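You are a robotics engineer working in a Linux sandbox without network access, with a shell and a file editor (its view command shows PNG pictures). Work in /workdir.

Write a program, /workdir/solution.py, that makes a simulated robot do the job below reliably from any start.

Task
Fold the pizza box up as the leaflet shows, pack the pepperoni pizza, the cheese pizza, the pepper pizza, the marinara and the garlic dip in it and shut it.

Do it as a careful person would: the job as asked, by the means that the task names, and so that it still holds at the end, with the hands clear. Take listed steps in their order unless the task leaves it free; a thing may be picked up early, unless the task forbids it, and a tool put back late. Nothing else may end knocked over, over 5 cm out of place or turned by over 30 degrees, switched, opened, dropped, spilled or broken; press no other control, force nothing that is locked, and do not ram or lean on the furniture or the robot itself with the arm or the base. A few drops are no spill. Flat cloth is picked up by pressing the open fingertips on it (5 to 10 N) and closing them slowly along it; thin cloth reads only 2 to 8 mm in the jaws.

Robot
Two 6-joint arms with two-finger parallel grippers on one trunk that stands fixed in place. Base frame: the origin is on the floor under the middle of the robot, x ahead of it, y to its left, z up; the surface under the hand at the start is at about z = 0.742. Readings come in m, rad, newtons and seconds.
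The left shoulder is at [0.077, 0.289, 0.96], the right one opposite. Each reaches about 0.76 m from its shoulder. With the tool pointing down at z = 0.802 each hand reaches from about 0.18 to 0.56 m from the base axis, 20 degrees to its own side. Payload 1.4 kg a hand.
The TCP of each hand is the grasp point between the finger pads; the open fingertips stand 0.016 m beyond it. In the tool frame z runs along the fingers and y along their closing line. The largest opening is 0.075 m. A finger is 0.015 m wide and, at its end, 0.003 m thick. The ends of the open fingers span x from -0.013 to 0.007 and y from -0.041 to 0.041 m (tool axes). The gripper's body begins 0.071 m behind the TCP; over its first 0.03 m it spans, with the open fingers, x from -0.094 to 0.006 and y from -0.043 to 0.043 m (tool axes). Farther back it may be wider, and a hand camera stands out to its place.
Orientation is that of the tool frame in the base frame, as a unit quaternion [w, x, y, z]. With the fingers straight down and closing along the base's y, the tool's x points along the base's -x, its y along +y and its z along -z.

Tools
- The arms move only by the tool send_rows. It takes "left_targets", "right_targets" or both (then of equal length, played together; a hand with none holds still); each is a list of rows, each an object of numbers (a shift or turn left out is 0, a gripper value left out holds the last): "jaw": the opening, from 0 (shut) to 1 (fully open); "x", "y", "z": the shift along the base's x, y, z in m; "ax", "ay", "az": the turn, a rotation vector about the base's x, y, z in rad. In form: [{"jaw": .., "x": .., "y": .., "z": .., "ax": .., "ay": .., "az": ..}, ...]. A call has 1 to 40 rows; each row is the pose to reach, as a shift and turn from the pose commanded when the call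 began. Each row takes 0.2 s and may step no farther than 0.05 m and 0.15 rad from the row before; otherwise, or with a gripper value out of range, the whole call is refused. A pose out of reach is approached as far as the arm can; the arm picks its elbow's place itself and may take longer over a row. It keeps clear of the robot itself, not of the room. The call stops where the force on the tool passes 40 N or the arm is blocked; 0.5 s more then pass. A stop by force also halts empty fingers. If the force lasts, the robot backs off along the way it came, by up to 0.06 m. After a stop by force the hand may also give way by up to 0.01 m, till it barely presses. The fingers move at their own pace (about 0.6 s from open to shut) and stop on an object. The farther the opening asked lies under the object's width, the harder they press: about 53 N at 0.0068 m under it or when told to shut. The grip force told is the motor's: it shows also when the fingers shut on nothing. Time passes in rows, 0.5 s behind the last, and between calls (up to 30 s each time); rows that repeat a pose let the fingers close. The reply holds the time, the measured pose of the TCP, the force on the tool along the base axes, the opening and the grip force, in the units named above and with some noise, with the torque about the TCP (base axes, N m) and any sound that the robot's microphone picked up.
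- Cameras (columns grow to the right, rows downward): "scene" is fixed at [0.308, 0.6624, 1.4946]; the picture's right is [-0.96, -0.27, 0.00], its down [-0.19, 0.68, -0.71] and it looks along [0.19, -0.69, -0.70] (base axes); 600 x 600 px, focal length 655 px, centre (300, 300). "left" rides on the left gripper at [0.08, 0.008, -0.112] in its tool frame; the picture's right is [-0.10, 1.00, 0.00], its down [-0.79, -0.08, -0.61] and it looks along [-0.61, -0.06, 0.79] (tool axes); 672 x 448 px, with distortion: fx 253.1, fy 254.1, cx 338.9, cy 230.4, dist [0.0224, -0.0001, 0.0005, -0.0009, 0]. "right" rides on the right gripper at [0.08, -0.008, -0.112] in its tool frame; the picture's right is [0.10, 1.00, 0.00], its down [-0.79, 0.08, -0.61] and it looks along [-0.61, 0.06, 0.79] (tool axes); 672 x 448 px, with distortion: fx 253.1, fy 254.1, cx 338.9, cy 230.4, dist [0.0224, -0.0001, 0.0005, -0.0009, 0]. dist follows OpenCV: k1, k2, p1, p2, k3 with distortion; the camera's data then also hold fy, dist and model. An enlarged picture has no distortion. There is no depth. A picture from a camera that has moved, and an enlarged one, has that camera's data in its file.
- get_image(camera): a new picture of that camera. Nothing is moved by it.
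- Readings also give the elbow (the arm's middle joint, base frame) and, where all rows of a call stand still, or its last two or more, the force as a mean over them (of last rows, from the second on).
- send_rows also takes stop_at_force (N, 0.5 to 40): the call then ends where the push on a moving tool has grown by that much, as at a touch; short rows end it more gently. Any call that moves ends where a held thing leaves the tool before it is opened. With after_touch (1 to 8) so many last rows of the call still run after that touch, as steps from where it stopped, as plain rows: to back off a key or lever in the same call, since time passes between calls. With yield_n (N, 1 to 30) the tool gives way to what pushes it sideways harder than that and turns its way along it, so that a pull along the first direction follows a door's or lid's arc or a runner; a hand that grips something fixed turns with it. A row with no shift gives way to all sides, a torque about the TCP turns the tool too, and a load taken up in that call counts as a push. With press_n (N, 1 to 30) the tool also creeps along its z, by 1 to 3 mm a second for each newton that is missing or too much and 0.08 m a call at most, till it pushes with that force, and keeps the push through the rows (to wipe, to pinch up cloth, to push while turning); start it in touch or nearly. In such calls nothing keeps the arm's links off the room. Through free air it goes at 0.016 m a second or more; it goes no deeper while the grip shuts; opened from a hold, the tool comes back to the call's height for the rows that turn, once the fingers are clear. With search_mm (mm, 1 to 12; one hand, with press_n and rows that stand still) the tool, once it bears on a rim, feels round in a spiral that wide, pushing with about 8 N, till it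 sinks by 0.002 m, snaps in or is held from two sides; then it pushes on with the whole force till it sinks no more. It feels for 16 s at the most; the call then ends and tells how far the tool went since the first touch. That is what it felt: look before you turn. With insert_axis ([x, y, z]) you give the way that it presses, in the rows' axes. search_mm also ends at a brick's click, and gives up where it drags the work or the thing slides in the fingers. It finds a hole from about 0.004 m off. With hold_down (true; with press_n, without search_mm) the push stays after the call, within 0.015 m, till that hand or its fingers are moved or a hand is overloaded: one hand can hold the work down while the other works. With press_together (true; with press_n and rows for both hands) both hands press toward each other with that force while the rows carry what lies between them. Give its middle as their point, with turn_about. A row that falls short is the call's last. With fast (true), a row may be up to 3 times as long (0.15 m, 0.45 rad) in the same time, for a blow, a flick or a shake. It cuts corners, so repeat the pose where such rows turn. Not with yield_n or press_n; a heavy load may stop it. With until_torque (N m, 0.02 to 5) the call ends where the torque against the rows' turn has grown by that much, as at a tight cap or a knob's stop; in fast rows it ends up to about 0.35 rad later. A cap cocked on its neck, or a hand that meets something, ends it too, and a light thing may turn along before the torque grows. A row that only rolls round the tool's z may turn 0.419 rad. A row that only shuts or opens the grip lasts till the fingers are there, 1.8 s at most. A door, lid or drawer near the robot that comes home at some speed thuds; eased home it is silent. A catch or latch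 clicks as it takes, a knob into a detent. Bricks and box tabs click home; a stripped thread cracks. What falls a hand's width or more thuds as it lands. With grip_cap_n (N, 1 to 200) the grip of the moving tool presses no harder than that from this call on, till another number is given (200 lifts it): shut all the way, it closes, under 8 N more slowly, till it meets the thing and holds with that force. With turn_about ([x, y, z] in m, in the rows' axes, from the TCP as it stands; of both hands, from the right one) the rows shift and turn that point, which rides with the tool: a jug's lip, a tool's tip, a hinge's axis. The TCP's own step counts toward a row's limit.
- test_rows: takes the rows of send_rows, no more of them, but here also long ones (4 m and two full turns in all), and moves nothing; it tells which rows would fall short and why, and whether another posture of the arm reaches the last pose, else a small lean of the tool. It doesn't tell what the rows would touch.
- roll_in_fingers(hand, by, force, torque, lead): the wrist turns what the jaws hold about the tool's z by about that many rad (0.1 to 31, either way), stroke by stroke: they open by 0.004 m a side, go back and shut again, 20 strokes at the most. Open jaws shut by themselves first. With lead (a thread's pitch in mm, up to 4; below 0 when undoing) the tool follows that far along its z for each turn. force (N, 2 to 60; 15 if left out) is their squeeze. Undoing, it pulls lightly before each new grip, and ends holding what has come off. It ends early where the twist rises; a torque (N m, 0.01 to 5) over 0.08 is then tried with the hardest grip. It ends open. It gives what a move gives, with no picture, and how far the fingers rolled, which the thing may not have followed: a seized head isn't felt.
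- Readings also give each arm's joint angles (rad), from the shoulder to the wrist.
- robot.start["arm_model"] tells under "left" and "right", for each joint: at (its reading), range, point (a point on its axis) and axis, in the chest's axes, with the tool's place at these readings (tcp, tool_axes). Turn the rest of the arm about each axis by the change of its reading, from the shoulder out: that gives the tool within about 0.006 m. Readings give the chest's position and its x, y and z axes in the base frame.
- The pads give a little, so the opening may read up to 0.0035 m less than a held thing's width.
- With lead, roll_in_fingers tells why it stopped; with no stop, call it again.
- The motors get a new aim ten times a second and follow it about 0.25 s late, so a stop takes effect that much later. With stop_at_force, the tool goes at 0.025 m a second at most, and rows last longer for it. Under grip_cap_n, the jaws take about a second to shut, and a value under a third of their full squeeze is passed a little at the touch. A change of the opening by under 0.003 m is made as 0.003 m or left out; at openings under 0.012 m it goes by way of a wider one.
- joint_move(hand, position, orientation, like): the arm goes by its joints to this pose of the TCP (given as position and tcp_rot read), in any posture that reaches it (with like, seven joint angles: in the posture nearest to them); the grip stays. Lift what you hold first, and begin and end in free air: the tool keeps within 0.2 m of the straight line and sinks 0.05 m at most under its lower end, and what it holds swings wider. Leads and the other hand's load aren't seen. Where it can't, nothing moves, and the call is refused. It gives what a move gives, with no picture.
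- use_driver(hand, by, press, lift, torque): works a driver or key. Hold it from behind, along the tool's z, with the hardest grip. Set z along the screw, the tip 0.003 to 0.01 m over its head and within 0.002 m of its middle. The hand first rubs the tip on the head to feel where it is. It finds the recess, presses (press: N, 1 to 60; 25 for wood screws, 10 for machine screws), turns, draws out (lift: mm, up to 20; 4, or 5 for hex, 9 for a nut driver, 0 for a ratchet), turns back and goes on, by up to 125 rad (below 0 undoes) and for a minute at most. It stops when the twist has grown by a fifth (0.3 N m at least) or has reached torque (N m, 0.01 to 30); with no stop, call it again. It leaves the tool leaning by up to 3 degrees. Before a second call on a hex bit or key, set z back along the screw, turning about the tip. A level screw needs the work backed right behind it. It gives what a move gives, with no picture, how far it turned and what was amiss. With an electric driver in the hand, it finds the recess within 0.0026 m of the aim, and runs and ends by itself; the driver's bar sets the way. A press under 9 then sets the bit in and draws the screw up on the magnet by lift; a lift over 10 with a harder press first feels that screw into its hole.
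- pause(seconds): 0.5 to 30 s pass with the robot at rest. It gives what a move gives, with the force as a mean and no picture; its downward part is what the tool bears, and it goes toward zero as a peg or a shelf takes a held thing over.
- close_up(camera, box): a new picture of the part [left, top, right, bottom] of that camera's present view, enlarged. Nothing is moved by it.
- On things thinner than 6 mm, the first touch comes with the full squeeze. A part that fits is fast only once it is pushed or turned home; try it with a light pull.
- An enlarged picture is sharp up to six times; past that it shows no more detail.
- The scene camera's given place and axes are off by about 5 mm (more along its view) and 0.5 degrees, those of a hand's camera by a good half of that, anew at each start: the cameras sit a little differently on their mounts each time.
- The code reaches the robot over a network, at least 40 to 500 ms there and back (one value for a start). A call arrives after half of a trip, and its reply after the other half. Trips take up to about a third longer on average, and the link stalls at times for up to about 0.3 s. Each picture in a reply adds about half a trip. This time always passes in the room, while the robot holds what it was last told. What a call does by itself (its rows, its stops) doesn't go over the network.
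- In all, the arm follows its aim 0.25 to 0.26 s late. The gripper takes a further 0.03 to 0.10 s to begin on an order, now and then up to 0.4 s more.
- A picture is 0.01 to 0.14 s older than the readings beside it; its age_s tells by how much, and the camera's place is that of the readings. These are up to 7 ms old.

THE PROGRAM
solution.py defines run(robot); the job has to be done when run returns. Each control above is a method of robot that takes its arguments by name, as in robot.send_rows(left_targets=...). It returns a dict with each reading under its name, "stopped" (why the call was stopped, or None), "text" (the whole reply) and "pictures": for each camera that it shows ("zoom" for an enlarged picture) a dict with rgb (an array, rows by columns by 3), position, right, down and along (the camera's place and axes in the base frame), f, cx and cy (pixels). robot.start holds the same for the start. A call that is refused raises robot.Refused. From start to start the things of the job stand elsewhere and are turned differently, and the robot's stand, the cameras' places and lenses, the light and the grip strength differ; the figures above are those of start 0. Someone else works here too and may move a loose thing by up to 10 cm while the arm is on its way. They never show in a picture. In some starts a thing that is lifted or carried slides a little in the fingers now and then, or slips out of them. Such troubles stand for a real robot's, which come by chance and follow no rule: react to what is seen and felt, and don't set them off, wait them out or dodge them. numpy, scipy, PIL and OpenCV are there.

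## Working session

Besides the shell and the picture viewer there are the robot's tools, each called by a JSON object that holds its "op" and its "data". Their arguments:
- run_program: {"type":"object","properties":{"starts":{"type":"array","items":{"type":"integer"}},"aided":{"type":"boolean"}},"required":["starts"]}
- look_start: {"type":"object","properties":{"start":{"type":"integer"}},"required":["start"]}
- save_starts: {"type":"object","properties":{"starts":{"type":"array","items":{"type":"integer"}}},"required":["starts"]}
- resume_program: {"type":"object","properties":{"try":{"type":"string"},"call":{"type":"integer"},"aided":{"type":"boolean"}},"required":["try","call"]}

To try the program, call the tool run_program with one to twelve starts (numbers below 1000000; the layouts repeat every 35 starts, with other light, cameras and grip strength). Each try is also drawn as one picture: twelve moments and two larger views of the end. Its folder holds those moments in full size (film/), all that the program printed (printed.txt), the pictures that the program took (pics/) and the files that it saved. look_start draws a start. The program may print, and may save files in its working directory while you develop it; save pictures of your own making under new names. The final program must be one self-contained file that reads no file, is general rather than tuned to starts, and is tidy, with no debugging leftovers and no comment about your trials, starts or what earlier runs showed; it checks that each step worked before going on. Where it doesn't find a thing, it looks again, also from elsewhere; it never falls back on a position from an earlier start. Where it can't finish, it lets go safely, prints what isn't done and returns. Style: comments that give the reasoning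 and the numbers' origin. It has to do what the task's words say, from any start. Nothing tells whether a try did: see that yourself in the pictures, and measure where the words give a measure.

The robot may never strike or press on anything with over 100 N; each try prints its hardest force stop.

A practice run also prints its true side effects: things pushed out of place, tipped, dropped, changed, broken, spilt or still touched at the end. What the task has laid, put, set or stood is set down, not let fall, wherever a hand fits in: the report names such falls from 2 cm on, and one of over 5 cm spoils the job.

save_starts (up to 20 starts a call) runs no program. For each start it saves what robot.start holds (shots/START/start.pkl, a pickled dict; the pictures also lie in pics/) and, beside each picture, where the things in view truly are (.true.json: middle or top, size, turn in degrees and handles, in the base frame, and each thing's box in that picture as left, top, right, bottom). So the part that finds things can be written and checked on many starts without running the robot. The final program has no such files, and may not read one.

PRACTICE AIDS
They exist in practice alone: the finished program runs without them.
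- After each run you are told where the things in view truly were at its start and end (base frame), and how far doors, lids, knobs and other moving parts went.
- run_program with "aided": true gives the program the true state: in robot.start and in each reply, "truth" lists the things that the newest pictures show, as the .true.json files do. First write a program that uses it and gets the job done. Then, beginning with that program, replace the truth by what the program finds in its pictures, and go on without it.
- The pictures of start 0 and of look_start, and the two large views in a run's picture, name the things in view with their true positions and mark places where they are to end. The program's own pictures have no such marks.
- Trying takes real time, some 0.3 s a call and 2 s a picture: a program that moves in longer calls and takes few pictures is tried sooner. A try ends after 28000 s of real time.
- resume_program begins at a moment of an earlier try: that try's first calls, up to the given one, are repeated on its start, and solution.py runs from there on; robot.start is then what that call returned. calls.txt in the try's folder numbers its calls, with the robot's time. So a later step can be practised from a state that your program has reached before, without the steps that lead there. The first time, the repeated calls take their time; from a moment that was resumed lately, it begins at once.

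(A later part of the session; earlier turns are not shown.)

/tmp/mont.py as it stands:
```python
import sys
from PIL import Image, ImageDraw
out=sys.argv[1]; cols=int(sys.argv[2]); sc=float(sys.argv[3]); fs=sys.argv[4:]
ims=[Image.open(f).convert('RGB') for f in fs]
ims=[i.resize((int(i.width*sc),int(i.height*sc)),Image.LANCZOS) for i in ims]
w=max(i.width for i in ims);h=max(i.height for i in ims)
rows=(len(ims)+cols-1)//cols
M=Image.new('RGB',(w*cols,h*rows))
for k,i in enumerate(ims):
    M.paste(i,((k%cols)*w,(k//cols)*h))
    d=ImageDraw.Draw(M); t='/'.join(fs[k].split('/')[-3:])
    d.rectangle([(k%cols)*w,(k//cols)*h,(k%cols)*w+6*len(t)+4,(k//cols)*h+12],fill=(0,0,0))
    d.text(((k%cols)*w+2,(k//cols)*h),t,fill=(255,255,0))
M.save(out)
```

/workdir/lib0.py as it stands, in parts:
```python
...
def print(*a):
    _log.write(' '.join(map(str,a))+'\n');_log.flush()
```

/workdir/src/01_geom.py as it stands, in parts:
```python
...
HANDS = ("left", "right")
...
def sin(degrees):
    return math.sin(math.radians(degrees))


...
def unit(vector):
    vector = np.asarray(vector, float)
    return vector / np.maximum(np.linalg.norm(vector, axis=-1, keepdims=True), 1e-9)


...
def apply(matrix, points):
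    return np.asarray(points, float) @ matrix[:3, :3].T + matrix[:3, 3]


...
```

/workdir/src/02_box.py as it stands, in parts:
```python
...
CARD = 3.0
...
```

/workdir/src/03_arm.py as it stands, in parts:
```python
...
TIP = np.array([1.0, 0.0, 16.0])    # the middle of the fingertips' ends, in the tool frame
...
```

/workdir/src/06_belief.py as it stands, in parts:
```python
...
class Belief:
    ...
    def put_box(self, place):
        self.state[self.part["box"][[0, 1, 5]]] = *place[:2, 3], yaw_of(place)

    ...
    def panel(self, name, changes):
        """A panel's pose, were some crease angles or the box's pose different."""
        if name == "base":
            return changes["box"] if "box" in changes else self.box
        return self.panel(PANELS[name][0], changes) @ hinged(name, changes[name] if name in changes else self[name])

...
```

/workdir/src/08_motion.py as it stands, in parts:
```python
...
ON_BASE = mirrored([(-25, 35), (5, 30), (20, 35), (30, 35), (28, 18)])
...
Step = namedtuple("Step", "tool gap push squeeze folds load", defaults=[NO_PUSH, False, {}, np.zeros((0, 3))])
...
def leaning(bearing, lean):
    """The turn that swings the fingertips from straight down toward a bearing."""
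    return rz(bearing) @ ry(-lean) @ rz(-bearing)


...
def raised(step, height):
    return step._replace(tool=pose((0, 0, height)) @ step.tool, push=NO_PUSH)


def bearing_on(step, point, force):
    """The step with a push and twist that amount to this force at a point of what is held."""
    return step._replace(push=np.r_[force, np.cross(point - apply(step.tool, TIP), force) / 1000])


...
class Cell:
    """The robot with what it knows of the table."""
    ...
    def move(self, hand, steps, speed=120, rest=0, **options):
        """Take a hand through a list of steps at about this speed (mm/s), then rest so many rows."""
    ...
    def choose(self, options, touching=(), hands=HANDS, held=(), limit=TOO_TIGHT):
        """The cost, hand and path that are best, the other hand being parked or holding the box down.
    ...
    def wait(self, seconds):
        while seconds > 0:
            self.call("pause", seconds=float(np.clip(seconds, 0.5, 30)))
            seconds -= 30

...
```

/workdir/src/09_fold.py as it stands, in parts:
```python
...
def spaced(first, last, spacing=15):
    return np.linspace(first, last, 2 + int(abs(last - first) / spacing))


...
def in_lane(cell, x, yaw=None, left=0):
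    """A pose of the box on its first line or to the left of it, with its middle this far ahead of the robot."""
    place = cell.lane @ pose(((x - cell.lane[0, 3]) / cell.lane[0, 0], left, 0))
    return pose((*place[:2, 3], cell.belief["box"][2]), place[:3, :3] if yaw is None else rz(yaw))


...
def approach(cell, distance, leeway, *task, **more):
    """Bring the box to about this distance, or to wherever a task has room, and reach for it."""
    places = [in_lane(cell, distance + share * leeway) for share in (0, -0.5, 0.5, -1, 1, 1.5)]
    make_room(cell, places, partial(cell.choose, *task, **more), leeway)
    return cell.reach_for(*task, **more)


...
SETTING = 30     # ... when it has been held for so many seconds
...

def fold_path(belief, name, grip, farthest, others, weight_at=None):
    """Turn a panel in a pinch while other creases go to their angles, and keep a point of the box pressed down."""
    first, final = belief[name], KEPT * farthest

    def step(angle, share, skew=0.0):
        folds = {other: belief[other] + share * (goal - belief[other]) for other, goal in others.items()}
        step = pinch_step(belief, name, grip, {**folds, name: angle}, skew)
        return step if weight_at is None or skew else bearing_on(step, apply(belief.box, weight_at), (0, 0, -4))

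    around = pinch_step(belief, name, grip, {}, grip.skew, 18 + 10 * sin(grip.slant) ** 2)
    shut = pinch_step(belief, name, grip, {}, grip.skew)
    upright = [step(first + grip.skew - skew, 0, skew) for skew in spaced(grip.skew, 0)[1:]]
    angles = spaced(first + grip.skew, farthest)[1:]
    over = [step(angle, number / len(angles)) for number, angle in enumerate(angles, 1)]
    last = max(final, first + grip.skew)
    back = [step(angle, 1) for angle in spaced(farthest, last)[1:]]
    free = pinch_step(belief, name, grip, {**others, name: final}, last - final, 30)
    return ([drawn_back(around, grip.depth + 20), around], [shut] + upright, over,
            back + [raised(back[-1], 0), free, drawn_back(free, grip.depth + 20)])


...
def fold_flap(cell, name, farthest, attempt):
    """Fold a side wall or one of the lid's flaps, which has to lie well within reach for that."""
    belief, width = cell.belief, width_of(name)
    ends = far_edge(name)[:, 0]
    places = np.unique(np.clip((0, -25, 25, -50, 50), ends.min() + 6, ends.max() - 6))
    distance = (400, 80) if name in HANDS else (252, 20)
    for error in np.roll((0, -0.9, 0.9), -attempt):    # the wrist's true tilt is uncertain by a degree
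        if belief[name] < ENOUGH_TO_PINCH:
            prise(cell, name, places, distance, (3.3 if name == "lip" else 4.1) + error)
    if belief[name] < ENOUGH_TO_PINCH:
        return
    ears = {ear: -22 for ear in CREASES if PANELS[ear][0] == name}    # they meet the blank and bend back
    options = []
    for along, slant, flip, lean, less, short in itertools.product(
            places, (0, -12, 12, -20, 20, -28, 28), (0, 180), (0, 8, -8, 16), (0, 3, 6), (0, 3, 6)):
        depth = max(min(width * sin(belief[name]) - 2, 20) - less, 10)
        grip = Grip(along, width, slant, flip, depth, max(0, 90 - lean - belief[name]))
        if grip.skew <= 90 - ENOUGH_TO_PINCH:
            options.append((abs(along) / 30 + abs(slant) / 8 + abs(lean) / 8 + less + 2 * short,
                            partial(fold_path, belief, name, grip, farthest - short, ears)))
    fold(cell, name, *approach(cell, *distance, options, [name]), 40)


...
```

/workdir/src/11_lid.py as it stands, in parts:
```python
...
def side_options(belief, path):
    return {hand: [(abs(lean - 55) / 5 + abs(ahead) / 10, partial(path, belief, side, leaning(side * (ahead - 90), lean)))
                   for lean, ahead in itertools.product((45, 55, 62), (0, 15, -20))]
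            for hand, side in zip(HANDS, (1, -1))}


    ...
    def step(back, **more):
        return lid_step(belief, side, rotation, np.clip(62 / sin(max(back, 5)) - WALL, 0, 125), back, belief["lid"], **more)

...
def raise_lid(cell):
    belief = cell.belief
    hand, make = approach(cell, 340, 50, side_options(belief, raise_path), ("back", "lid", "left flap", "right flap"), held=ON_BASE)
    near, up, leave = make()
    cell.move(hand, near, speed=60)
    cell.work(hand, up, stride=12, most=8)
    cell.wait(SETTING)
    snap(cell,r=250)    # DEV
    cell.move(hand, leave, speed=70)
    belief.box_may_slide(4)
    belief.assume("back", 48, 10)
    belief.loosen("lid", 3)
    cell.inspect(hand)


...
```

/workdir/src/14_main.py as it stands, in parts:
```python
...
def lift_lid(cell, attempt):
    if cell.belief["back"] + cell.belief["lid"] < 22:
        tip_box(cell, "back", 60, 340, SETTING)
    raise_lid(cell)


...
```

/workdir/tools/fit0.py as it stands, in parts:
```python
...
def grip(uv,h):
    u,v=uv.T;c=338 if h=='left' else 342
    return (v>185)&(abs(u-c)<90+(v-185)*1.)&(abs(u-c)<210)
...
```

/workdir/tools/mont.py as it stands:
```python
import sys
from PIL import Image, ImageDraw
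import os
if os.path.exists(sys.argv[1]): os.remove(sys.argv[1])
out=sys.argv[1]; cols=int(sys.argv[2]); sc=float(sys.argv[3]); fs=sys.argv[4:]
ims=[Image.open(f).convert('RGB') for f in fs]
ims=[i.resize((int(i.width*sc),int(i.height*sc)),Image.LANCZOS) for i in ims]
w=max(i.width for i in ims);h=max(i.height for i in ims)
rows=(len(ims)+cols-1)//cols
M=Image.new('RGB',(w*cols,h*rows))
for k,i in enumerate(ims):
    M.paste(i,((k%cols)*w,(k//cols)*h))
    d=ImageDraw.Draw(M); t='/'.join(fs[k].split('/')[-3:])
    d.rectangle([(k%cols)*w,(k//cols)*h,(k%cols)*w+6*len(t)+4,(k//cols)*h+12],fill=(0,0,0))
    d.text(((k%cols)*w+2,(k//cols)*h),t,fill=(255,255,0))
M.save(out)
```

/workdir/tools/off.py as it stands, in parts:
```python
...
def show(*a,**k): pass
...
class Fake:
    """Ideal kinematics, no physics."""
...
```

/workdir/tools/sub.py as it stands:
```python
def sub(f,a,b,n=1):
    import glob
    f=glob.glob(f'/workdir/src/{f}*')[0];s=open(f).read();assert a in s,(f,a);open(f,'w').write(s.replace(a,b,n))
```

```bash
cd /workdir && python3 - <<'E'
exec(open('tools/sub.py').read())
sub('09','''def fold_path(belief, name, grip, farthest, others, weight_at=None):
    """Turn a panel in a pinch while other creases go to their angles, and keep a point of the box pressed down."""
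''','''def fold_path(belief, name, grip, farthest, others, weight_at=None, pressed=0):
    """Turn a panel in a pinch while other creases go to their angles, and keep a point of the box pressed down.

    Where the hand can't lie flat enough, the jaws ease and the upper fingertip presses the panel down for the last degrees.
    """
''')
sub('09','''    angles = spaced(first + grip.skew, farthest)[1:]
    over = [step(angle, number / len(angles)) for number, angle in enumerate(angles, 1)]
    last = max(final, first + grip.skew)
    back = [step(angle, 1) for angle in spaced(farthest, last)[1:]]
''','''    angles = spaced(first + grip.skew, farthest - pressed)[1:]
    over = [step(angle, number / len(angles)) for number, angle in enumerate(angles, 1)]
    last = max(final, first + grip.skew)
    back = [step(angle, 1) for angle in spaced(farthest - pressed, last)[1:]]
    if pressed:    # half way between straight down and square to the panel, neither the fingertip nor the box slides
        force = 15 * unit(belief.panel(name, {name: farthest})[:3, 2] - (0, 0, 1))
        loaded = bearing_on(over[-1], apply(over[-1].tool, TIP), force)
        eased = raised(loaded, -7)._replace(gap=CARD + 3 + grip.depth * sin(pressed), push=loaded.push, squeeze=False)
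        over, back = over + [loaded, eased], [loaded, over[-1]] + back
''')
sub('09','''    for along, slant, flip, lean, less, short in itertools.product(
            places, (0, -12, 12, -20, 20, -28, 28), (0, 180), (0, 8, -8, 16), (0, 3, 6), (0, 3, 6)):
''','''    # The side flaps have half a millimetre to spare inside the walls, so they need all the bend there is.
    endings = [(0, 10), (0, 14)] if "flap" in name else [(0, 0), (3, 0), (6, 0)]
    for along, slant, flip, lean, less, (short, pressed) in itertools.product(
            places, (0, -12, 12, -20, 20, -28, 28), (0, 180), (0, 8, -8, 16), (0, 3, 6), endings):
''')
sub('09','''less + 2 * short,
                            partial(fold_path, belief, name, grip, farthest - short, ears)))''','''less + 2 * short + pressed / 2,
                            partial(fold_path, belief, name, grip, farthest - short, ears, None, pressed)))''')
sub('09','''    cell.wait(SETTING)
    cell.move(hand, leave, speed=90)''','''    cell.wait(SETTING)
    show(cell,hand,'set')    # DEV
    cell.move(hand, leave, speed=90)''')
E
W=170 tools/lg 083_start35 7 8 | grep "over\|JOB"; W=150 tools/lg 083_start39 10 11 | grep -v "^ look" | head -30; sed -n 1,47p src/11_lid.py; sed -n '/^def tipped/,$p' src/09_fold.py
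```

```text
#483 over r tip [200.9 67.7 18.1] err [1.2 0.5 7.8] rot [-1.4 0.5 -0.3] F [-2.3 0.7 5. ] gap 2.4/52.4 T lf=144 rf=4 box=(253 -191 748 y-7 t4)
JOB fold the lid's left flap #0 -> 84
#498 over r tip [199.9 66.1 11.5] err [0.1 -1.2 1.2] rot [-0.6 -0.4 -0.4] F [-1.4 0.1 1.1] gap 2.1/52.7 T lf=151 box=(254 -187 741 y-7 t0)
JOB fold the lid's left flap #1 -> 88
chose right 0.2 slide_path (left (35 50 0 0 23 0) (340 -184 738)) None
#515 work [0. 0. 0.] r tip [128.5 92. 26.7] err [1.2 0.5 0.1] rot [-0. 0. -0.2] F [-1.9 -0.8 0.4] gap 2.1/54.7 T box=(343 -184 742 y3 t1)
chose right 6.5 tip_path (right (-35 50 48 180 28 0) back 60) None
#523 tipped r tip [101.7 -92. 39.8] err [8.9 -0.1 6.5] rot [-0.2 -2.2 0.4] F [-2.1 -0.4 0.3] gap 2.1/55.0 T back=54 lid=5 R=90 rbe=88 box=(388 -181 81
 snap 524 
chose right 0.2 slide_path (left (35 50 0 0 23 0) (315 -186 738)) None
#534 work [0. 0. 0.] r tip [6. 92.2 26.3] err [2.5 2.7 -0.2] rot [0.4 -0.1 -0.1] F [1.1 0.2 0.4] gap 2.1/55.0 T box=(318 -185 741 y3 t0)
chose left 44.2 raise_path (1 (-21 79 57)) [28. -18. 0.]
TROUBLE raise the back wall and the lid no arm can get there
JOB raise the back wall and the lid #0 -> 21
chose right 13.2 tip_path (right (-35 50 30 180 28 0) back 50) None
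#555 tipped r tip [79.8 -92.2 40.7] err [1.7 -0.5 3.4] rot [-0.2 -0.9 0.3] F [-3.1 -0.5 1.4] gap 2.1/55.6 T back=47 box=(347 -183 800 y2 t49)
 snap 556 
chose left 0.2 slide_path (left (35 50 0 0 23 0) (315 -186 738)) None
#568 work [-0.4 -0.2 -0.4] l tip [30.8 90.2 28.1] err [1.6 0.4 1.8] rot [-0. -0.1 0.5] F [2.7 -0.9 4.2] gap 2.1/54.5 T box=(318 -186 741 y3 t1)
chose left 95.3 raise_path (1 (-21 79 57)) [30. -35. 0.]
TROUBLE raise the back wall and the lid no arm can get there
JOB raise the back wall and the lid #1 -> 21
chose right 13.2 tip_path (right (-35 50 30 180 28 0) back 50) None
#590 tipped r tip [80.2 -92.7 40.9] err [2. -1.1 3.6] rot [0. -0.7 0.3] F [-2.9 0.3 0.6] gap 2.1/55.6 T back=47 box=(346 -184 801 y3 t50)
 snap 591 T box=(347 -184 801 y3 t50)
chose left 13.9 raise_path (1 (-21 79 57)) [28. -18. 0.]
TROUBLE raise the back wall and the lid no arm can get there
JOB raise the back wall and the lid #2 -> 22
chose right 13.2 tip_path (right (-35 50 30 180 28 0) back 50) None
#613 tipped r tip [80.6 -92.6 40.9] err [2.5 -0.9 3.6] rot [-0.2 -1. -0. ] F [-4.2 0.6 1.1] gap 2.1/55.4 T back=48 box=(348 -183 800 y3 t49)
 snap 614 
chose left 8.4 raise_path (1 (-21 79 57)) [28. -18. 0.]
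#629 work [-0.7 0.8 1.5] l tip [236.7 57.9 26.2] err [-0.8 -2.1 4. ] rot [-1.2 0.1 -0.5] F [0.8 -0.9 -1.4] gap 0.0/42.4 T back=24 lip=63
#636 work [-0.8 -1.8 0.6] l tip [187.6 61.9 27.5] err [3. 1.9 -0.6] rot [-0.4 0.1 0.3] F [1.6 1.3 -1.1] gap 0.0/42.6 T back=30


# ---------------------------------------------------------------------------------------------
# The lid. It takes about 1 N, and so does sliding the box, so the other hand always holds against.
# ---------------------------------------------------------------------------------------------

def lid_step(belief, side, rotation, radius, back, lid, force=0.0, spare=0.0):
    """Shut fingers that reach in from one side and touch the lid's outer face, so far from its crease."""
    folds = {"back": back, "lid": lid}
    panel = belief.panel("lid", folds)
    frame = pose(apply(panel, (HALF_X + WALL + radius, side * 60, 0)), belief.box[:3, :3])
    step = fingers_at(frame, (0, 0, 0), rotation, folds=folds)
    points = apply(inverse(panel) @ step.tool, hand_points(0))
    depth = points[side * points[:, 1] < HALF_Y, 2].max() + CARD / 2 + spare
    return step._replace(tool=pose(-depth * panel[:3, 2]) @ step.tool, push=np.r_[force * panel[:3, 2], 0, 0, 0])


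def side_options(belief, path):
    return {hand: [(abs(lean - 55) / 5 + abs(ahead) / 10, partial(path, belief, side, leaning(side * (ahead - 90), lean)))
                   for lean, ahead in itertools.product((45, 55, 62), (0, 15, -20))]
            for hand, side in zip(HANDS, (1, -1))}


def raise_path(belief, side, rotation):
    """The finger comes down to the lid's crease as soon as there is room, so that the back wall's crease takes the bend."""
    def step(back, **more):
        return lid_step(belief, side, rotation, np.clip(62 / sin(max(back, 5)) - WALL, 0, 125), back, belief["lid"], **more)

    under, free = step(belief["back"], spare=12), step(50, spare=12)
    up = [step(back, force=2) for back in spaced(belief["back"], 90)]
    return [drawn_back(under, 55), under], up, [step(75), step(60), free, drawn_back(free, 55)]


def raise_lid(cell):
    belief = cell.belief
    hand, make = approach(cell, 340, 50, side_options(belief, raise_path), ("back", "lid", "left flap", "right flap"), held=ON_BASE)
    near, up, leave = make()
    cell.move(hand, near, speed=60)
    cell.work(hand, up, stride=12, most=8)
    cell.wait(SETTING)
    snap(cell,r=250)    # DEV
    cell.move(hand, leave, speed=70)
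    belief.box_may_slide(4)
    belief.assume("back", 48, 10)
    belief.loosen("lid", 3)
    cell.inspect(hand)

def tipped(box, crease, angle):
    """The box's pose when it is tipped over one of the base's creases."""
    frame = crease_frame(crease)
    return box @ about(frame[:3, 3], -np.radians(angle) * frame[:3, 0])


def tip_path(belief, wall, grip, crease, farthest):
    first, final = belief[crease], 0.5 * farthest
    stages = [{"box": tipped(belief.box, crease, angle), crease: max(angle, first)} for angle in spaced(0, farthest)[1:]]
    stages += [{"box": tipped(belief.box, crease, angle), crease: max(angle, final)} for angle in spaced(farthest, 0)[1:]]
    return carry_path(belief, wall, grip, stages)


def tip_box(cell, crease, farthest, distance, hold):
    """Tip the box by a side wall, so that the table bends the panels beyond a crease."""
    belief = cell.belief
    options = [(abs(along) / 30 + abs(slant) / 15 + less,
                partial(tip_path, belief, wall, Grip(along, WALL, slant, flip, 28, 0), crease, farthest - less))
               for wall, along, slant, flip, less in itertools.product(HANDS, (0, -35, 35), (0, -15, 15, -30, 30, -48, 48), (0, 180), (0, 10, 20))]
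    make_room(cell, [in_lane(cell, distance + more) for more in (0, -30, 30)], partial(cell.choose, options, HANDS))
    hand, held, leave = take_wall(cell, options)
    cell.move(hand, held[:len(held) // 2], speed=80)
    show(cell,hand,'tipped');snap(cell,r=250)    # DEV
    cell.wait(hold)
    cell.move(hand, held[len(held) // 2:] + leave, speed=80)
    belief.box_may_slide(8)
    for name in belief.row_of(crease):
        belief.loosen(name, 3)
    belief.assume(crease, leave[-1].folds[crease], 10)
    cell.inspect(hand)
```

```bash
cd /workdir && ls tools | tr '\n' ' '; echo; cut -c1-220 tools/all.py | head -40; ls runs/083_start39/look_5[345]*.pkl | xargs -n1 basename | tr '\n' ' '; cat tools/off.py 2>/dev/null | cut -c1-240 | head -30
```

```text
all.py fit0.py food.py holds.py lag.py lg lidtest.py load.py mont.py moved.py off.py old_hold.py old_lid.py pk.py pri.py reg.py regress.py replay.py sh.py shs.py sm sub.py t.py when.py 
import os;os.environ['OPENBLAS_NUM_THREADS']='1'
# all.py first last layouts... : the jobs offline, with ideal results
import sys,time
exec(open('/workdir/tools/off.py').read());VERB=False
_mv=Cell.move
def _move(s,h,steps,*a,**k):
    _mv(s,h,steps,*a,**k)
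    if steps[-1].push[2]<-22 and steps[-1].gap==0: s.clicks+=2
    if steps[-1].squeeze and 'inner' in steps[-1].folds: s.belief.reading[h+'_finger_gap']=.009
Cell.move=_move
_rf=Cell.reach_for
def _rf2(s,*a,**k):
    global VERB
    c,h,m,hold=s.choose(*a,**k)
    if c>float(os.environ.get('C',999)): print('  ',h,m and brief(m.args[1:4]),s.belief['box'][[0,1,5]].round(),end='');VERB=True;s.choose(*a,**k);VERB=False
    return _rf(s,*a,**k)
if 'C' in os.environ: Cell.reach_for=_rf2
for n in map(int,sys.argv[1:]):
    out=[];t=time.time()
    def note(*a):
        if a[0]=='chose': out.append(f"{a[3].split('_')[0]}:{a[1][0]}{float(a[2]):.0f}"+(a[4][a[4].rindex('('):].split()[0]+')' if 'slide' in a[3] else '>'+a[4].split(')')[1].split()[0] if 'flap' in a[4] and 'fold' in a[
        elif a[0][:3]=='JOB': out.append('='+a[0].split()[-1]+' |')
        else: out.append(' '.join(brief(x) for x in a))
    c=fake(n);c.belief.covariance*=.01;p=c.belief['box'][[0,1,5]].round()
    try:
        with_food(c,n)
        for j in jobs(c):
            insist(c,j)
    except Trouble as e: out.append(f'FAIL {e}')
    'C' in os.environ or print(n,p,' '.join(out),f'{time.time()-t:.0f}s',flush=True)
look_530_right.pkl look_537_right.pkl look_539_right.pkl look_542_left.pkl look_547_left.pkl look_549_left.pkl look_552_right.pkl exec(open('/workdir/tools/load.py').read())
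import json,copy
def show(*a,**k): pass
_d=open('/workdir/src/dev.py').read();exec(_d[_d.index('def brief'):_d.index('def guarded')]);_sh=str
def snap(*a,**k): pass
class Fake:
    """Ideal kinematics, no physics."""
    class Refused(Exception): pass
    def __init__(s,n):
        s.start=pickle.load(open(f'/workdir/shots/{n}/start.pkl','rb'));s.r={k:v for k,v in s.start.items() if k!='pictures'};s.r['stopped']=None;s.r['text']='';s.t=0
    def send_rows(s,**k):
        s.r=dict(s.r)
        for h in HANDS:
            rows=k.get(h+'_targets')
            if rows:
                s.t+=.2*len(rows)+.5
                P=read_pose(s.r,h);w=rows[-1]
                s.r[h+'_position']=list(P[:3,3]/1000+[w['x'],w['y'],w['z']])
                x,y,z,q=Rotation.from_matrix(turn([w['ax'],w['ay'],w['az']])@P[:3,:3]).as_quat();s.r[h+'_tcp_rot']=[q,x,y,z]
                s.r[h+'_finger_gap']=max(w['jaw']*.075,.0025 if k.get('grip_cap_n') else .008)
        return s.r
    def pause(s,seconds): s.t+=seconds;return s.r
def true_things(n):
    T={}
    for c in('scene','left','right'):
        for x in json.load(open(f'/workdir/shots/{n}/pics/000_{c}.true.json'))['things']: T[x['name']]=x
    return T
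def fake(n,x=None,**angles):
    cell=Cell(Fake(n));b=cell.belief;t=true_things(n)['pizza box']
    b.state[b.part['box']]=[*np.array(t['centre'])*1000,0,0,t['yaw']+90]
```

```bash
cd /workdir && sed -n '31,200p' tools/off.py | cut -c1-200; cat > tools/at.py <<'E'
# exec me: at(run,mark,look) gives an offline cell in the state of a mark, updated by a look
import os;os.environ['OPENBLAS_NUM_THREADS']='1'
exec(open('/workdir/tools/off.py').read())
def at(run,mk,look=None):
    start,x,P,arms,d,_=pickle.load(open(f'/workdir/runs/{run}/mark_{mk}.pkl','rb'))
    r=Fake(0);r.start=start;r.r={k:v for k,v in start.items() if k!='pictures'};r.r['stopped']=None;r.r['text']=''
    cell=Cell(r);cell.__dict__.update(d);b=cell.belief;b.state,b.covariance=x,P;b.locked=d.get('_locked',set())
    for h,a in cell.arms.items(): a.command,a.joints,a.heading,s=arms[h];a.step=Step(*s)
    if look:
        (b.state,b.covariance,b.reading),v,T,_=pickle.load(open(f'/workdir/runs/{run}/look_{look}.pkl','rb'))
    return cell
E
```

```text
    cell.lane=b.box
    if x is not None: b.state[b.part['box'][:3]]=apply(b.box,((x-b['box'][0])/b.box[0,0],0,0))
    for k,v in angles.items(): b.state[b.part[k.replace('_',' ')]]=v
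    cell.look=lambda *a:1.0
    return cell
from scipy.spatial import HalfspaceIntersection
from scipy.optimize import linprog
_V={}
def verts(pl):
    k=pl.tobytes()
    if k not in _V:
        r=linprog([0,0,0,-1],A_ub=np.c_[pl[:,:3],np.ones(len(pl))],b_ub=-pl[:,3],bounds=[(None,None)]*4)
        _V[k]=HalfspaceIntersection(pl,r.x[:3]).intersections
    return _V[k]
def draw(cell,steps={},folds={},zoom=0.55,centre=(380,-50,850),views=('top','side'),size=400):
    """steps: hand -> Step"""
    b=cell.belief;S=[]
    for h,col in(('left',(60,160,60)),('right',(200,90,60))):
        st=steps.get(h) or cell.arms[h].aimed();folds={**folds,**st.folds}
        S+=[(f,p,col) for f,p in hand_solids(st.tool,st.gap)+link_solids(*b.chains[h].forward(b.joints_for(h,st.tool))[1:])]
    S+=[(b.box@f,p,(200,200,200)) for f,p in zip(panel_poses({**b.angles,**folds}).values(),PANEL_SOLIDS)]
    S+=[(np.eye(4),block((0,-400,745),(145,400,865)),(90,90,90))]
    out=[]
    for v in views:
        R={'top':np.array([[1,0,0],[0,-1,0],[0,0,1.]]),'side':np.array([[1,0,0],[0,0,-1],[0,-1,0.]])@b.box[:3,:3].T,'front':np.array([[0,-1,0],[0,0,-1],[-1,0,0.]])@b.box[:3,:3].T}[v]
        im=np.full((size,size,3),255,np.uint8)
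        P=[((apply(f,verts(p))-centre)@R.T*zoom+size/2,c) for f,p,c in S]
        for q,c in sorted(P,key=lambda e:e[0][:,2].mean()):
            h=cv2.convexHull(np.int32(q[:,:2]*4));o=im.copy();cv2.fillConvexPoly(o,h,c,cv2.LINE_AA,2);im=cv2.addWeighted(o,.5,im,.5,0);cv2.polylines(im,[h],True,(0,0,0),1,cv2.LINE_AA,2)
        out.append(im)
    return np.vstack(out)
def mark(*a): pass
def resumed(f='/workdir/m.pkl'):
    start,x,P,arms,d,_=pickle.load(open(f,'rb'))
    r=Fake(0);r.start=start;r.r={k:v for k,v in start.items() if k!='pictures'};r.r['stopped']=None
    cell=Cell(r);cell.__dict__.update(d);b=cell.belief;b.state,b.covariance=x,P;b.locked=d.get('_locked',set())
    for h,a in cell.arms.items():
        a.command,a.joints,a.heading,s=arms[h];a.step=Step(*s);a.step=a.step._replace(push=np.r_[a.step.push,0,0,0][:6])
        r.r[h+'_position']=list(a.command[:3,3]/1000);x_,y,z,q=Rotation.from_matrix(a.command[:3,:3]).as_quat();r.r[h+'_tcp_rot']=[q,x_,y,z]
    b.reading=r.r;cell.look=lambda *a:1.0
    return cell
def why(P,steps):
    out=[]
    for s in steps:
        j=P.belief.joints_for(P.hand,s.tool);pts=apply(s.tool,hand_points(s.gap));_,_,e,w,m,_=P.chain.forward(j)[1];L=np.r_[np.linspace(e,w,6),[m]]
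        tp,ed=P.card(s.folds);lim=np.degrees(np.minimum(j-P.chain.limits[:,0],P.chain.limits[:,1]-j));lim[2]=(np.degrees(j[2])-14)/3
        out.append((lim.min(),lim.argmin()+1,min(P.TRUNK(pts),P.TRUNK(L)-45),min(P.other(pts)-15,P.other(L)-60),min(tp(pts),distance_to(hand_solids(s.tool,s.gap))(ed)),P.clutter(pts)))
    o=np.array(out);k=o.argmin(0)
    return f'room {o[k[0],0]:.0f}(J{o[k[0],1]:.0f}@{k[0]}) '+' '.join(f'{n} {o[k[i],i]:.0f}@{k[i]}' for i,n in((2,'trunk'),(3,'other'),(4,'card'),(5,'clutter')))+f' /{len(steps)}'
_choose=Cell.choose
def _choose2(self,options,touching=(),hands=HANDS,held=False,limit=100):
    r=c,h,m,hold=_choose(self,options,touching,hands,held,limit)
    if m:
        if VERB: print('  >',why(Planner(self,h,touching,[self.belief.joints_for(OTHER[h],self.parking(OTHER[h]).tool)]),[s for p in m() for s in p]),f'cost {c:.0f}')
        self.chosen=h,m
        if VERB and hold:
            w=hold.args[-1];self.hold=hold()[1][1]
            print('  hold',brief(hold.args[:4]),why(Planner(self,OTHER[h],[n for n in PANELS if n=='base' or abs(self.belief[n])<7],[self.belief.joints_for(h,s.tool) for s in w]),sum(hold(),[])))
    elif VERB:
        for h in hands:
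            P=Planner(self,h,touching,[self.belief.joints_for(OTHER[h],self.parking(OTHER[h]).tool)])
            O=options[h] if h in options else options
            R=sorted(((-min(P.chain.room(self.belief.joints_for(h,s.tool)) for p in m() for s in p),i) for i,(d,m) in enumerate(O)))
            for _,i in R[:3]: m=O[i][1];print('  no:',h,brief(m.args[1:]),why(P,[s for p in m() for s in p]))
    return r
Cell.choose=_choose2;VERB=True
def film(cell,hand,steps,k=5,**kw):
    cv2.imwrite('/workdir/v/m.png',np.hstack([draw(cell,{hand:steps[i]},**kw) for i in np.linspace(0,len(steps)-1,k).round().astype(int)]))
Arm.lag=lambda s:np.zeros(3)

Belief.see_box=lambda s,v,*a:(s.covariance.__imul__(0.01),True)[1]
Belief.see_fingertips=lambda s,v:True
Cell.picture=lambda s,c:None
Cell.check_pinch=lambda s,h:None
Cell.settle=lambda s,h,steps,speed=60:s.move(h,steps,speed)
Arm.amend=lambda s,k:None

def with_food(c,n):
    for k,t in true_things(n).items():
        if k in FOOD: c.put_food(k,pose(np.array(t['centre'])*1000-(0,0,t['size'][2]*500),rz(t['yaw'])))

def note_food(*a): return set(FOOD)
def fit_food(b,v,n,g): return 0,g
def check_held(*a): pass
def holds(*a): return True
Cell.close_up=lambda *a:None
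def keep(*a): pass
def find_food(*a): return {}
```

```bash
cd /workdir && python3 - <<'E'
exec(open('tools/at.py').read())
c=at('083_start39',10,'549_left');b=c.belief
print(b['box'].round(),b['back'],b['lid'],c.farthest,c.lane[:3,3])
for x in (None,290,340,370):
    if x: b.put_box(in_lane(c,x))
    print(x);r=c.choose(side_options(b,raise_path),("back","lid","left flap","right flap"),held=ON_BASE,limit=400)
E
grep -A14 "raise_path" runs/083_start39/log.txt | head -8 | sed -e 's/  */ /g' | cut -c1-150; grep -h "^chose.*raise_path\|^chose.*tip_path.*back" runs/083_start*/log.txt | awk '{printf "%s %s %s; ", substr($4,1,3), $3, ($4=="tip_path"?$(NF-1):"")}'
```

```text
[ 318. -184.  738.    0.    0.    3.] 21.011438443851084 0.06377281371262923 [566.7 118.4] [ 401.9 -181.6  737.8]
None
  > room 10(J3@1) trunk 59@5 other 200@7 card -10@1 clutter 7@1 /12 cost 236
  hold ((30 -35 0) 0 30 90) room 44(J3@0) trunk 21@1 other 24@0 card 15@1 clutter 50@1 /7
290
  > room 15(J3@1) trunk 52@7 other 196@7 card 9@1 clutter 7@1 /12 cost 22
  hold ((-25 -35 0) 0 15 90) room 45(J3@0) trunk 9@1 other 30@0 card 6@1 clutter 66@1 /7
340
  no: left (1 (-23 85 47)) room 8(J3@1) trunk 62@6 other 200@7 card -25@1 clutter -3@1 /12
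  no: left (1 (-21 79 57)) room -4(J3@1) trunk 58@8 other 200@7 card -25@1 clutter 7@1 /12
  no: left (1 (-0 88 47)) room -14(J3@1) trunk 66@7 other 200@7 card -36@0 clutter 4@1 /12
  no: right (-1 (-21 -79 57)) room -14(J4@0) trunk 78@7 other 481@7 card 9@1 clutter -13@1 /12
  no: right (-1 (-23 -85 47)) room -16(J4@0) trunk 87@7 other 494@7 card 12@1 clutter -18@1 /12
  no: right (-1 (-18 -68 71)) room -17(J3@1) trunk 82@7 other 466@7 card 8@2 clutter -26@0 /12
370
  no: left (1 (-23 85 47)) room -10(J3@1) trunk 63@7 other 202@7 card -48@1 clutter -3@1 /12
  no: left (1 (-21 79 57)) room -13(J3@1) trunk 59@7 other 202@7 card -43@1 clutter 7@1 /12
  no: left (1 (-0 88 47)) room -19(J3@1) trunk 71@1 other 201@7 card -62@0 clutter 4@1 /12
  no: right (-1 (-21 -79 57)) room -20(J4@0) trunk 94@7 other 488@7 card 9@1 clutter -13@1 /12
  no: right (-1 (-23 -85 47)) room -21(J4@0) trunk 92@0 other 501@7 card 12@1 clutter -18@1 /12
  no: right (-1 (-18 -68 71)) room -21(J3@1) trunk 80@1 other 474@7 card 8@2 clutter -26@0 /12
chose left 44.2 raise_path (1 (-21 79 57)) [ 28. -18. 0.]
 look 539_right q=0.90 E top=82(88) inner=97(91) 
 look 542_left q=0.55/0.55 LOST 
 look 547_left q=0.94 T box=(319 -185 740 y3 t0)
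TROUBLE raise the back wall and the lid no arm can get there
JOB raise the back wall and the lid #0 -> 21
chose right 13.2 tip_path (right (-35 50 30 180 28 0) back 50) None
 look 552_right q=0.93 E top=82(88) inner=97(91) 
tip 4.8 60); rai 22.9 ; rai 21.7 ; tip 12.1 50); rai 33.4 ; rai 34.5 ; tip 6.5 60); rai 44.2 ; tip 13.2 50); rai 95.3 ; tip 13.2 50); rai 13.9 ; tip 13.2 50); rai 8.4 ; tip 13.2 50); rai 24.4 ; rai 26.4 ; tip 4.4 60); rai 9.1 ; rai 11.8 ; tip 6.9 60); rai 20.7 ; rai 20.1 ; tip 4.4 60); rai 10.1 ; rai 10.9 ; tip 9.7 60); rai 10.6 ; tip 4.4 60); rai 7.7 ; tip 6.2 60); rai 2.7 ; rai 3.4 ; tip 4.4 60); rai 19.4 ; rai 20.1 ; tip 8.7 60); rai 3.3 ; 
```

```bash
cd /workdir && python3 - <<'E'
exec(open('tools/sub.py').read())
sub('14','cell.belief["lid"] < 22','cell.belief["lid"] < 19')
sub('11','approach(cell, 340, 50, side_options','approach(cell, 320, 50, side_options')
E
W=120 tools/lg 083_start36 10 17 | grep "^chose\|^shut\|JOB" | cut -c1-90; cd runs/083_start36; ls fit_*.jpg snap_*.jpg | awk -F_ '$2+0>=520 && $2+0<=830' | sort -t_ -k2 -n | tr '\n' ' '
```

```text
chose right 0.2 slide_path (left (35 50 0 0 23 0) (340 -155 748)) None
chose right 12.1 tip_path (right (0 50 30 180 28 0) back 50) None
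chose right 33.4 raise_path (-1 (-21 -79 57)) [5. 30. 0.]
chose right 34.5 raise_path (-1 (-21 -79 57)) [5. 30. 0.]
JOB raise the back wall and the lid #0 -> 41
chose right 1.2 pack_path (180 25 0) None
JOB pack the pepper pizza #0 -> 5
chose left 2.5 pack_path (0 35 0) None
JOB pack the cheese pizza #0 -> 8
chose left 3.6 pack_path (0 35 0) None
JOB pack the pepperoni pizza #0 -> 7
chose right 1.2 slide_path (left (35 50 -15 0 23 0) (371 -132 748)) None
chose left 3.7 pack_path (0 15 0) None
JOB pack the marinara #0 -> 5
chose left 3.7 pack_path (0 15 0) None
JOB pack the garlic dip #0 -> 5
chose right 2.0 slide_path (right (0 50 0 180 23 0) (350 -155 748)) None
shut 14.31 left ['(1 49 40 1 65)', '(-1 0 33)', '(1 12 15 33)']
JOB shut the lid #0 -> 179
fit_527_right.jpg fit_529_right.jpg fit_531_right.jpg fit_540_right.jpg fit_543_right.jpg fit_550_right.jpg fit_552_right.jpg snap_556.jpg fit_560_right.jpg fit_563_left.jpg fit_566_right.jpg fit_571_right.jpg fit_574_left.jpg fit_577_right.jpg snap_615.jpg fit_621_right.jpg fit_625_left.jpg snap_634.jpg fit_636_right.jpg fit_644_right.jpg fit_648_left.jpg snap_655.jpg fit_657_left.jpg fit_664_right.jpg fit_668_left.jpg snap_676.jpg fit_678_left.jpg fit_686_right.jpg fit_690_left.jpg fit_693_right.jpg fit_700_right.jpg snap_708.jpg fit_710_left.jpg fit_720_right.jpg fit_724_left.jpg snap_732.jpg fit_734_left.jpg fit_743_right.jpg fit_746_right.jpg fit_753_right.jpg fit_755_right.jpg snap_783.jpg snap_787.jpg fit_788_left.jpg fit_790_right.jpg snap_803.jpg snap_811.jpg snap_816.jpg fit_820_left.jpg 
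```

```bash
cd /workdir/runs/083_start36 && python3 ../../tools/mont.py /tmp/m.png 3 0.62 snap_556.jpg fit_566_right.jpg fit_577_right.jpg snap_615.jpg fit_621_right.jpg fit_746_right.jpg
```

```text
(no output)
```

View /tmp/m.png

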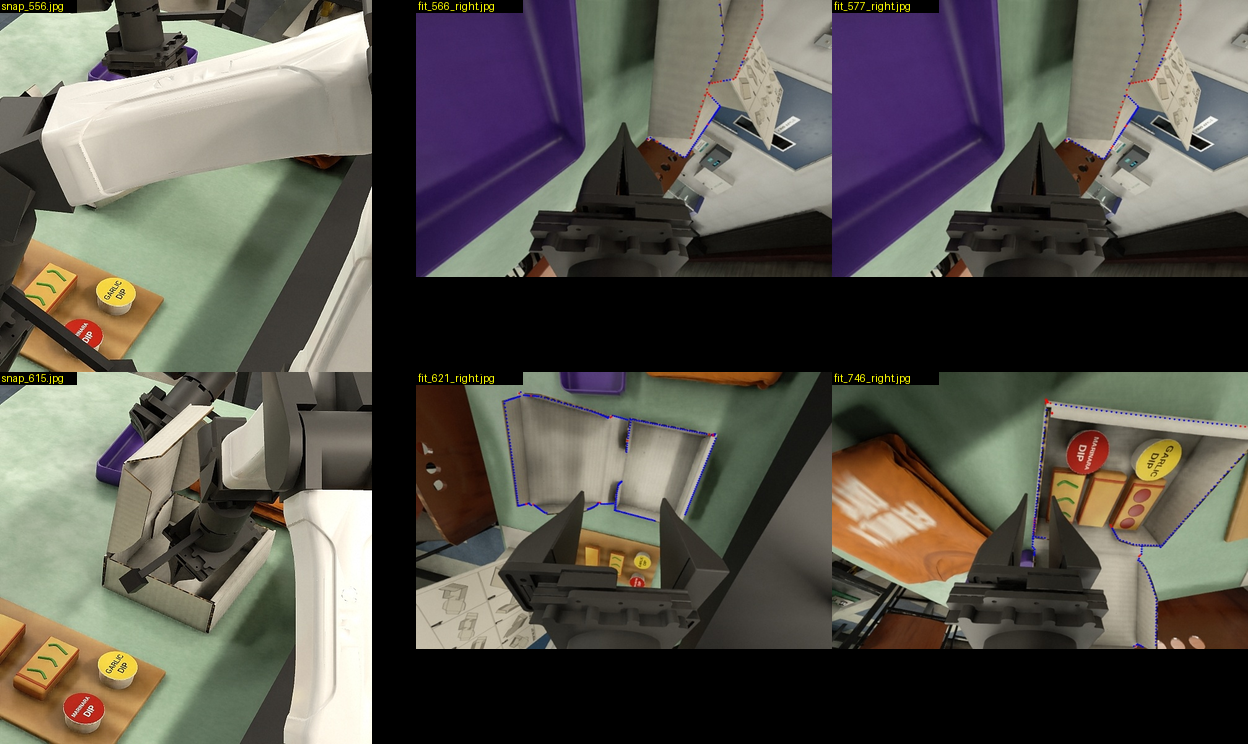

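```bash
cd /workdir && grep -n "side_options" src/*.py | cut -c1-60; python3 - <<'E'
exec(open('tools/sub.py').read())
sub('11','''def side_options(belief, path):
    return {hand: [(abs(lean - 55) / 5 + abs(ahead) / 10, partial(path, belief, side, leaning(side * (ahead - 90), lean)))
                   for lean, ahead in itertools.product((45, 55, 62), (0, 15, -20))]
            for hand, side in zip(HANDS, (1, -1))}


''','')
sub('11','''    hand, make = approach(cell, 320, 50, side_options(belief, raise_path), (''','''    # On the right, the hand's camera would hang low among other things.
    options = {hand: [(abs(lean - 55) / 5 + abs(ahead) / 10 + 50 * (side < 0), partial(raise_path, belief, side, leaning(side * (ahead - 90), lean)))
                      for lean, ahead in itertools.product((45, 55, 62), (0, 15, 28, -20))]
               for hand, side in zip(HANDS, (1, -1))}
    hand, make = approach(cell, 320, 50, options, (''')
E
W=175 tools/lg 083_start52 16 17 | grep -v "^ look\|TEXT" | sed -e 's/rot \[[^]]*\] //' | sed -n 3,60p | cut -c1-150
```

```text
src/11_lid.py:18:def side_options(belief, path):
src/11_lid.py:36:    hand, make = approach(cell, 320, 50, si
shut 17.81 left ['(1 49 40 1 63)', '(-1 0 33)', '(1 12 15 44)']
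#836 work [0.9 -2. -1. ] l tip [177.1 40.9 109.1] err [-1.5 -0.4 4.5] F [0.5 0.3 -0.1] gap 73.5/0.0 
#840 work [0.3 -2. -1.8] l tip [91.9 52.7 161.4] err [0.6 0.3 1.2] F [1.3 0. -1.4] gap 73.5/0.5 T lid=4 rbe=88
#846 work [-0.7 -2.5 -2.2] l tip [0.3 63.3 159.5] err [2.3 5.3 0.2] F [1.9 0.4 0.2] gap 73.8/1.2 T lid=19 box=(346 -72 736 y13 t0)
#852 work [-0.4 -2.1 -3. ] l tip [-41.5 60.1 136.6] err [1.9 2.1 4.7] F [0.9 -0.3 2.2] gap 73.8/0.9 T lid=43
 snap 853 
#858 work [-0.2 -2.1 -3.1] l tip [-60.2 60.4 113.5] err [0.3 2.4 2.5] F [1.6 0. 1.6] gap 73.5/0.2 T lid=59 top=85 box=(345 -72 736 y13 t0)
 snap 859 
MARK swung call 863 t 2776.50
#867 stop r tip [88.1 7.7 -4.1] err [-3.4 -2.9 -3.4] F [1.6 0.8 18.6] gap 0.0/33.4 
#871 work [-0.2 -2.1 -3.1] l tip [-34. 59.6 105.2] err [0.8 1.6 2.6] F [0.2 -0.3 0.9] gap 59.5/0.0 T lid=62
#877 work [2.9 -1.2 -3.3] l tip [-19.1 59.6 98.5] err [2. 1.6 5.7] F [-4.1 0.2 2.1] gap 59.8/0.7 T lid=61 lip=97
#886 work [3.4 -1.2 -3.3] l tip [-27.6 61.6 73.7] err [0.6 3.6 4.6] F [-2.1 0.1 0.9] gap 59.8/0.7 T lid=74 lip=99
 snap 887 
#890 work [0.3 -1.8 -3.8] l tip [-30.7 61.7 73.5] err [2.4 3.7 7. ] F [0.5 1. 3. ] gap 68.9/1.1 T lid=73 lip=91 box=(344 -72 736 y13 t0)
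#893 work [0.2 -2.1 -4.1] l tip [-38.4 63.2 70. ] err [-0.4 5.2 0.9] F [-1. 0.6 1.3] gap 71.7/0.2 T lid=80 lip=65
#899 work [-0.1 -1.8 -4.9] l tip [-39.5 56.5 67.3] err [8.1 -1.5 9.3] F [-1.3 0.6 3.4] gap 71.7/0.1 T lid=84 lip=50
 snap 900 
#901 pressed l tip [-39.5 56.5 67.3] err [8.1 -1.5 9.3] F [-0.3 0.2 2.1] gap 71.7/0.0 
#902 pressed l tip [-39.5 56.5 67.3] err [8.1 -1.5 9.3] F [-0.6 0.4 3.5] gap 71.7/0.0 
#903 pressed l tip [-39.5 56.5 67.3] err [8.1 -1.5 9.3] F [-0.5 -0.4 3.1] gap 71.7/0.0 
#904 pressed l tip [-39.5 56.5 67.3] err [8.1 -1.5 9.3] F [-0.3 0.5 2.9] gap 71.7/0.0 
 snap 908 T back=86 lid=76 lip=53
JOB shut the lid #0 -> 102
shut 18.88 left ['(1 49 48 53 58)', '(-1 0 33)', '(1 12 15 44)']
#924 work [-0.1 0.1 0.4] l tip [50.9 58.3 133.8] err [-3.7 0.3 -1.5] F [-0.7 -0.1 -0.3] gap 73.8/0.0 T lid=52 R=90
#930 work [-0.9 -0.9 -0.7] l tip [-6.4 58.3 137.6] err [3.6 0.3 0.9] F [2.3 -0.3 1. ] gap 73.8/0.6 T lid=58
#933 work [-0.2 -0.2 -0.3] l tip [-4.9 57.7 159.5] err [-2.9 -0.3 0.2] F [0.5 -0.4 -0.5] gap 73.8/0.1 
#939 work [-1.9 -1.9 -2.8] l tip [-19.6 53.2 145.9] err [23.8 -4.8 14. ] F [2.6 2.2 4.3] gap 74.2/1.4 T lf=91 box=(340 -71 736 y15 t0)
 snap 940 
#941 waited l tip [-50.1 56.5 134.7] err [-6.7 -1.5 2.9] F [1.6 0.9 1.1] gap 73.8/0.4 T lid=60 rf=89
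 snap 942 
#948 work [0. 1.2 1.1] l tip [-56.9 58.3 111.4] err [3.6 0.3 0.4] F [0.7 -0.4 1.4] gap 73.8/0.4 T lf=90 lid=68
 snap 949 T lid=69
MARK swung call 953 t 3085.00
#958 stop r tip [87.7 6.9 -4. ] err [-3.8 -3.7 -3.3] F [3.4 1.6 19.7] gap 0.0/34.8 T lid=68 box=(339 -71 736 y15 t0)
#961 work [-0.7 -0.4 -0.6] l tip [-37.1 58.2 103.1] err [-1.2 0.2 -0.6] F [-0.7 1.1 0.5] gap 60.2/0.2 T lid=70
#963 work [2.4 0.3 -0.8] l tip [-22.2 57. 93.2] err [-1.1 -1. 0.4] F [-4. 0.9 1.7] gap 60.5/2.2 T lid=71 lip=92 box=(340 -71 736 y15 t0)
#966 work [3. 0.4 -1.4] l tip [-28.7 59. 68. ] err [-0.5 1. -1.1] F [-3. 0.3 2.1] gap 60.5/2.2 T back=86 lid=82 lip=96 box=(341 -71 736 y15 t0)
 snap 967 
#968 work [-0.3 -0.1 -1.5] l tip [-31.4 59.3 67. ] err [1.7 1.3 0.5] F [1.1 1.4 2.9] gap 69.6/0.4 T lip=92
#970 work [-0.9 -0.3 -2.2] l tip [-36.4 55.6 69.5] err [1.6 -2.4 0.4] F [-0.5 -0.2 3. ] gap 72.4/0.1 T back=87 lid=84
#974 work [-1.7 0.2 -4.9] l tip [-40.9 48.1 67.2] err [6.8 -9.9 9.1] F [0. 0.9 7.4] gap 72.4/0.0 T lid=87 lip=91
 snap 975 
#976 pressed l tip [-40.8 48.1 67.2] err [6.9 -9.9 9.1] F [0.3 1.2 7. ] gap 72.4/0.2 
#977 pressed l tip [-40.8 48.1 67.2] err [6.9 -9.9 9.1] F [1.2 0.5 6.1] gap 72.4/0.0 
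#978 pressed l tip [-40.8 48.1 67.2] err [6.9 -9.9 9.1] F [0.3 0.8 6. ] gap 72.4/0.1 
#979 pressed l tip [-40.8 48.1 67.1] err [6.9 -9.9 9. ] F [-0.2 0.6 7.6] gap 72.4/0.0 
 snap 983 
JOB shut the lid #1 -> 175
```

```bash
cd /workdir && awk '/^shut 17.81/{f=1} /^#836/{exit} f' runs/083_start52/log.txt | sed -e 's/  */ /g' | cut -c1-250; grep " food " runs/083_start52/log.txt | grep -o "[a-z]*[0-9.]*@([-0-9 ]*)" | tr '\n' ' '; echo; grep -h "JOB shut" runs/083_start*/log.txt | awk '{printf "%s ",$NF}'; echo; for s in 35 36 39 42 44 47 48 50 52 53 54; do echo -n "$s "; awk '/MARK swung/{f=1} f&&/work/{n++; if(n==3){print; exit}}' runs/083_start$s/log.txt | sed -e 's/  */ /g' -e 's/rot \[[^]]*\] //' | cut -c1-140; done; sed -n 822,836p runs/083_start52/calls.txt | tr '\n' ';'
```

```text
shut 17.81 left ['(1 49 40 1 63)', '(-1 0 33)', '(1 12 15 44)']
 look 825_right q=0.90 E top=82(86) 
pepper1.10@(28 -51 2) cheese1.12@(30 -4 2) pepper1.12@(29 -53 2) peppero1.12@(27 48 2) marinar1.12@(-35 -41 2) garlic1.12@(-36 37 2) peppero1.10@(29 47 2) 
179 179 180 179 180 179 179 180 69 68 69 68 68 102 175 180 179 
35 #908 work [ 3.3 0.8 -1.7] l tip [-27.6 58.3 68.2] err [ 0.6 0.3 -0.9] F [-3.1 -0.9 2.3] gap 59.8/2.3 T lid=79 lip=102
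36 #802 work [ 3.2 0.8 -2.2] l tip [-28. 57.6 69.3] err [ 0.3 -0.4 0.2] F [-2.9 -1.4 3.3] gap 59.3/2.8 T lid=78 lip=103
39 #843 work [ 3.6 -0.2 -2.2] l tip [-28.4 58.2 68.6] err [-0.1 0.2 -0.5] F [-2.7 -0.7 2.2] gap 59.4/1.6 T lid=81 lip=99
42 #808 work [ 3.3 -0.4 -2.6] l tip [-27.5 57.9 68.9] err [ 0.8 -0.1 -0.2] F [-2.6 0.5 2.8] gap 59.2/1.7 T back=86 lid=80 lip=103 rbe=89 box=(3
44 #783 work [ 2.6 -0.5 -2.1] l tip [-26.6 58.2 70. ] err [1.7 0.2 0.9] F [-2. 0.3 1. ] gap 59.1/2.2 T back=86 lf=91 lid=80 lip=99 rbe=89 box=(
47 #820 work [ 2.9 -0.3 -1.9] l tip [-26.7 58.4 69.3] err [1.6 0.4 0.2] F [-1.9 0.4 0.8] gap 59.9/1.7 T back=86 lf=90 lid=81 lip=96 rbe=89 box=
48 #807 work [ 3. 1.6 -0.2] l tip [-27.4 58.9 68.8] err [ 0.8 0.9 -0.3] F [-1.9 -0.3 2.3] gap 59.4/1.3 T back=86 lid=81 lip=95 box=(345 -99 747
50 #808 work [ 3. 0.6 -1.5] l tip [-27.6 57.9 68.5] err [ 0.7 -0.1 -0.6] F [-1.7 -1. 3.3] gap 60.9/1.8 T back=86 lid=80 lip=101 box=(341 -189 7
52 #886 work [ 3.4 -1.2 -3.3] l tip [-27.6 61.6 73.7] err [0.6 3.6 4.6] F [-2.1 0.1 0.9] gap 59.8/0.7 T lid=74 lip=99
53 #827 work [ 3.4 0.6 -1.5] l tip [-28.2 58.5 69.1] err [0. 0.5 0. ] F [-3. -0.9 2.5] gap 59.4/1.8 T back=86 lf=89 lid=80 lip=97 box=(350 -203
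54 #757 work [ 3. -0.4 -2.1] l tip [-27.4 59.1 69. ] err [ 0.8 1.1 -0.1] F [-3.1 0.6 3. ] gap 59.2/1.8 T back=86 lf=89 lid=81 box=(355 -39 738 
822 2714.3 s send_rows;823 2714.4 s get_image;824 2723.4 s send_rows;825 2723.5 s get_image;826 2727.0 s send_rows;827 2731.7 s send_rows;828 2732.7 s send_rows;829 2733.8 s send_rows;830 2734.8 s send_rows;831 2735.9 s send_rows;832 2736.9 s send_rows;833 2739.1 s send_rows;834 2740.0 s send_rows;835 2740.9 s send_rows;836 2741.8 s send_rows;
```

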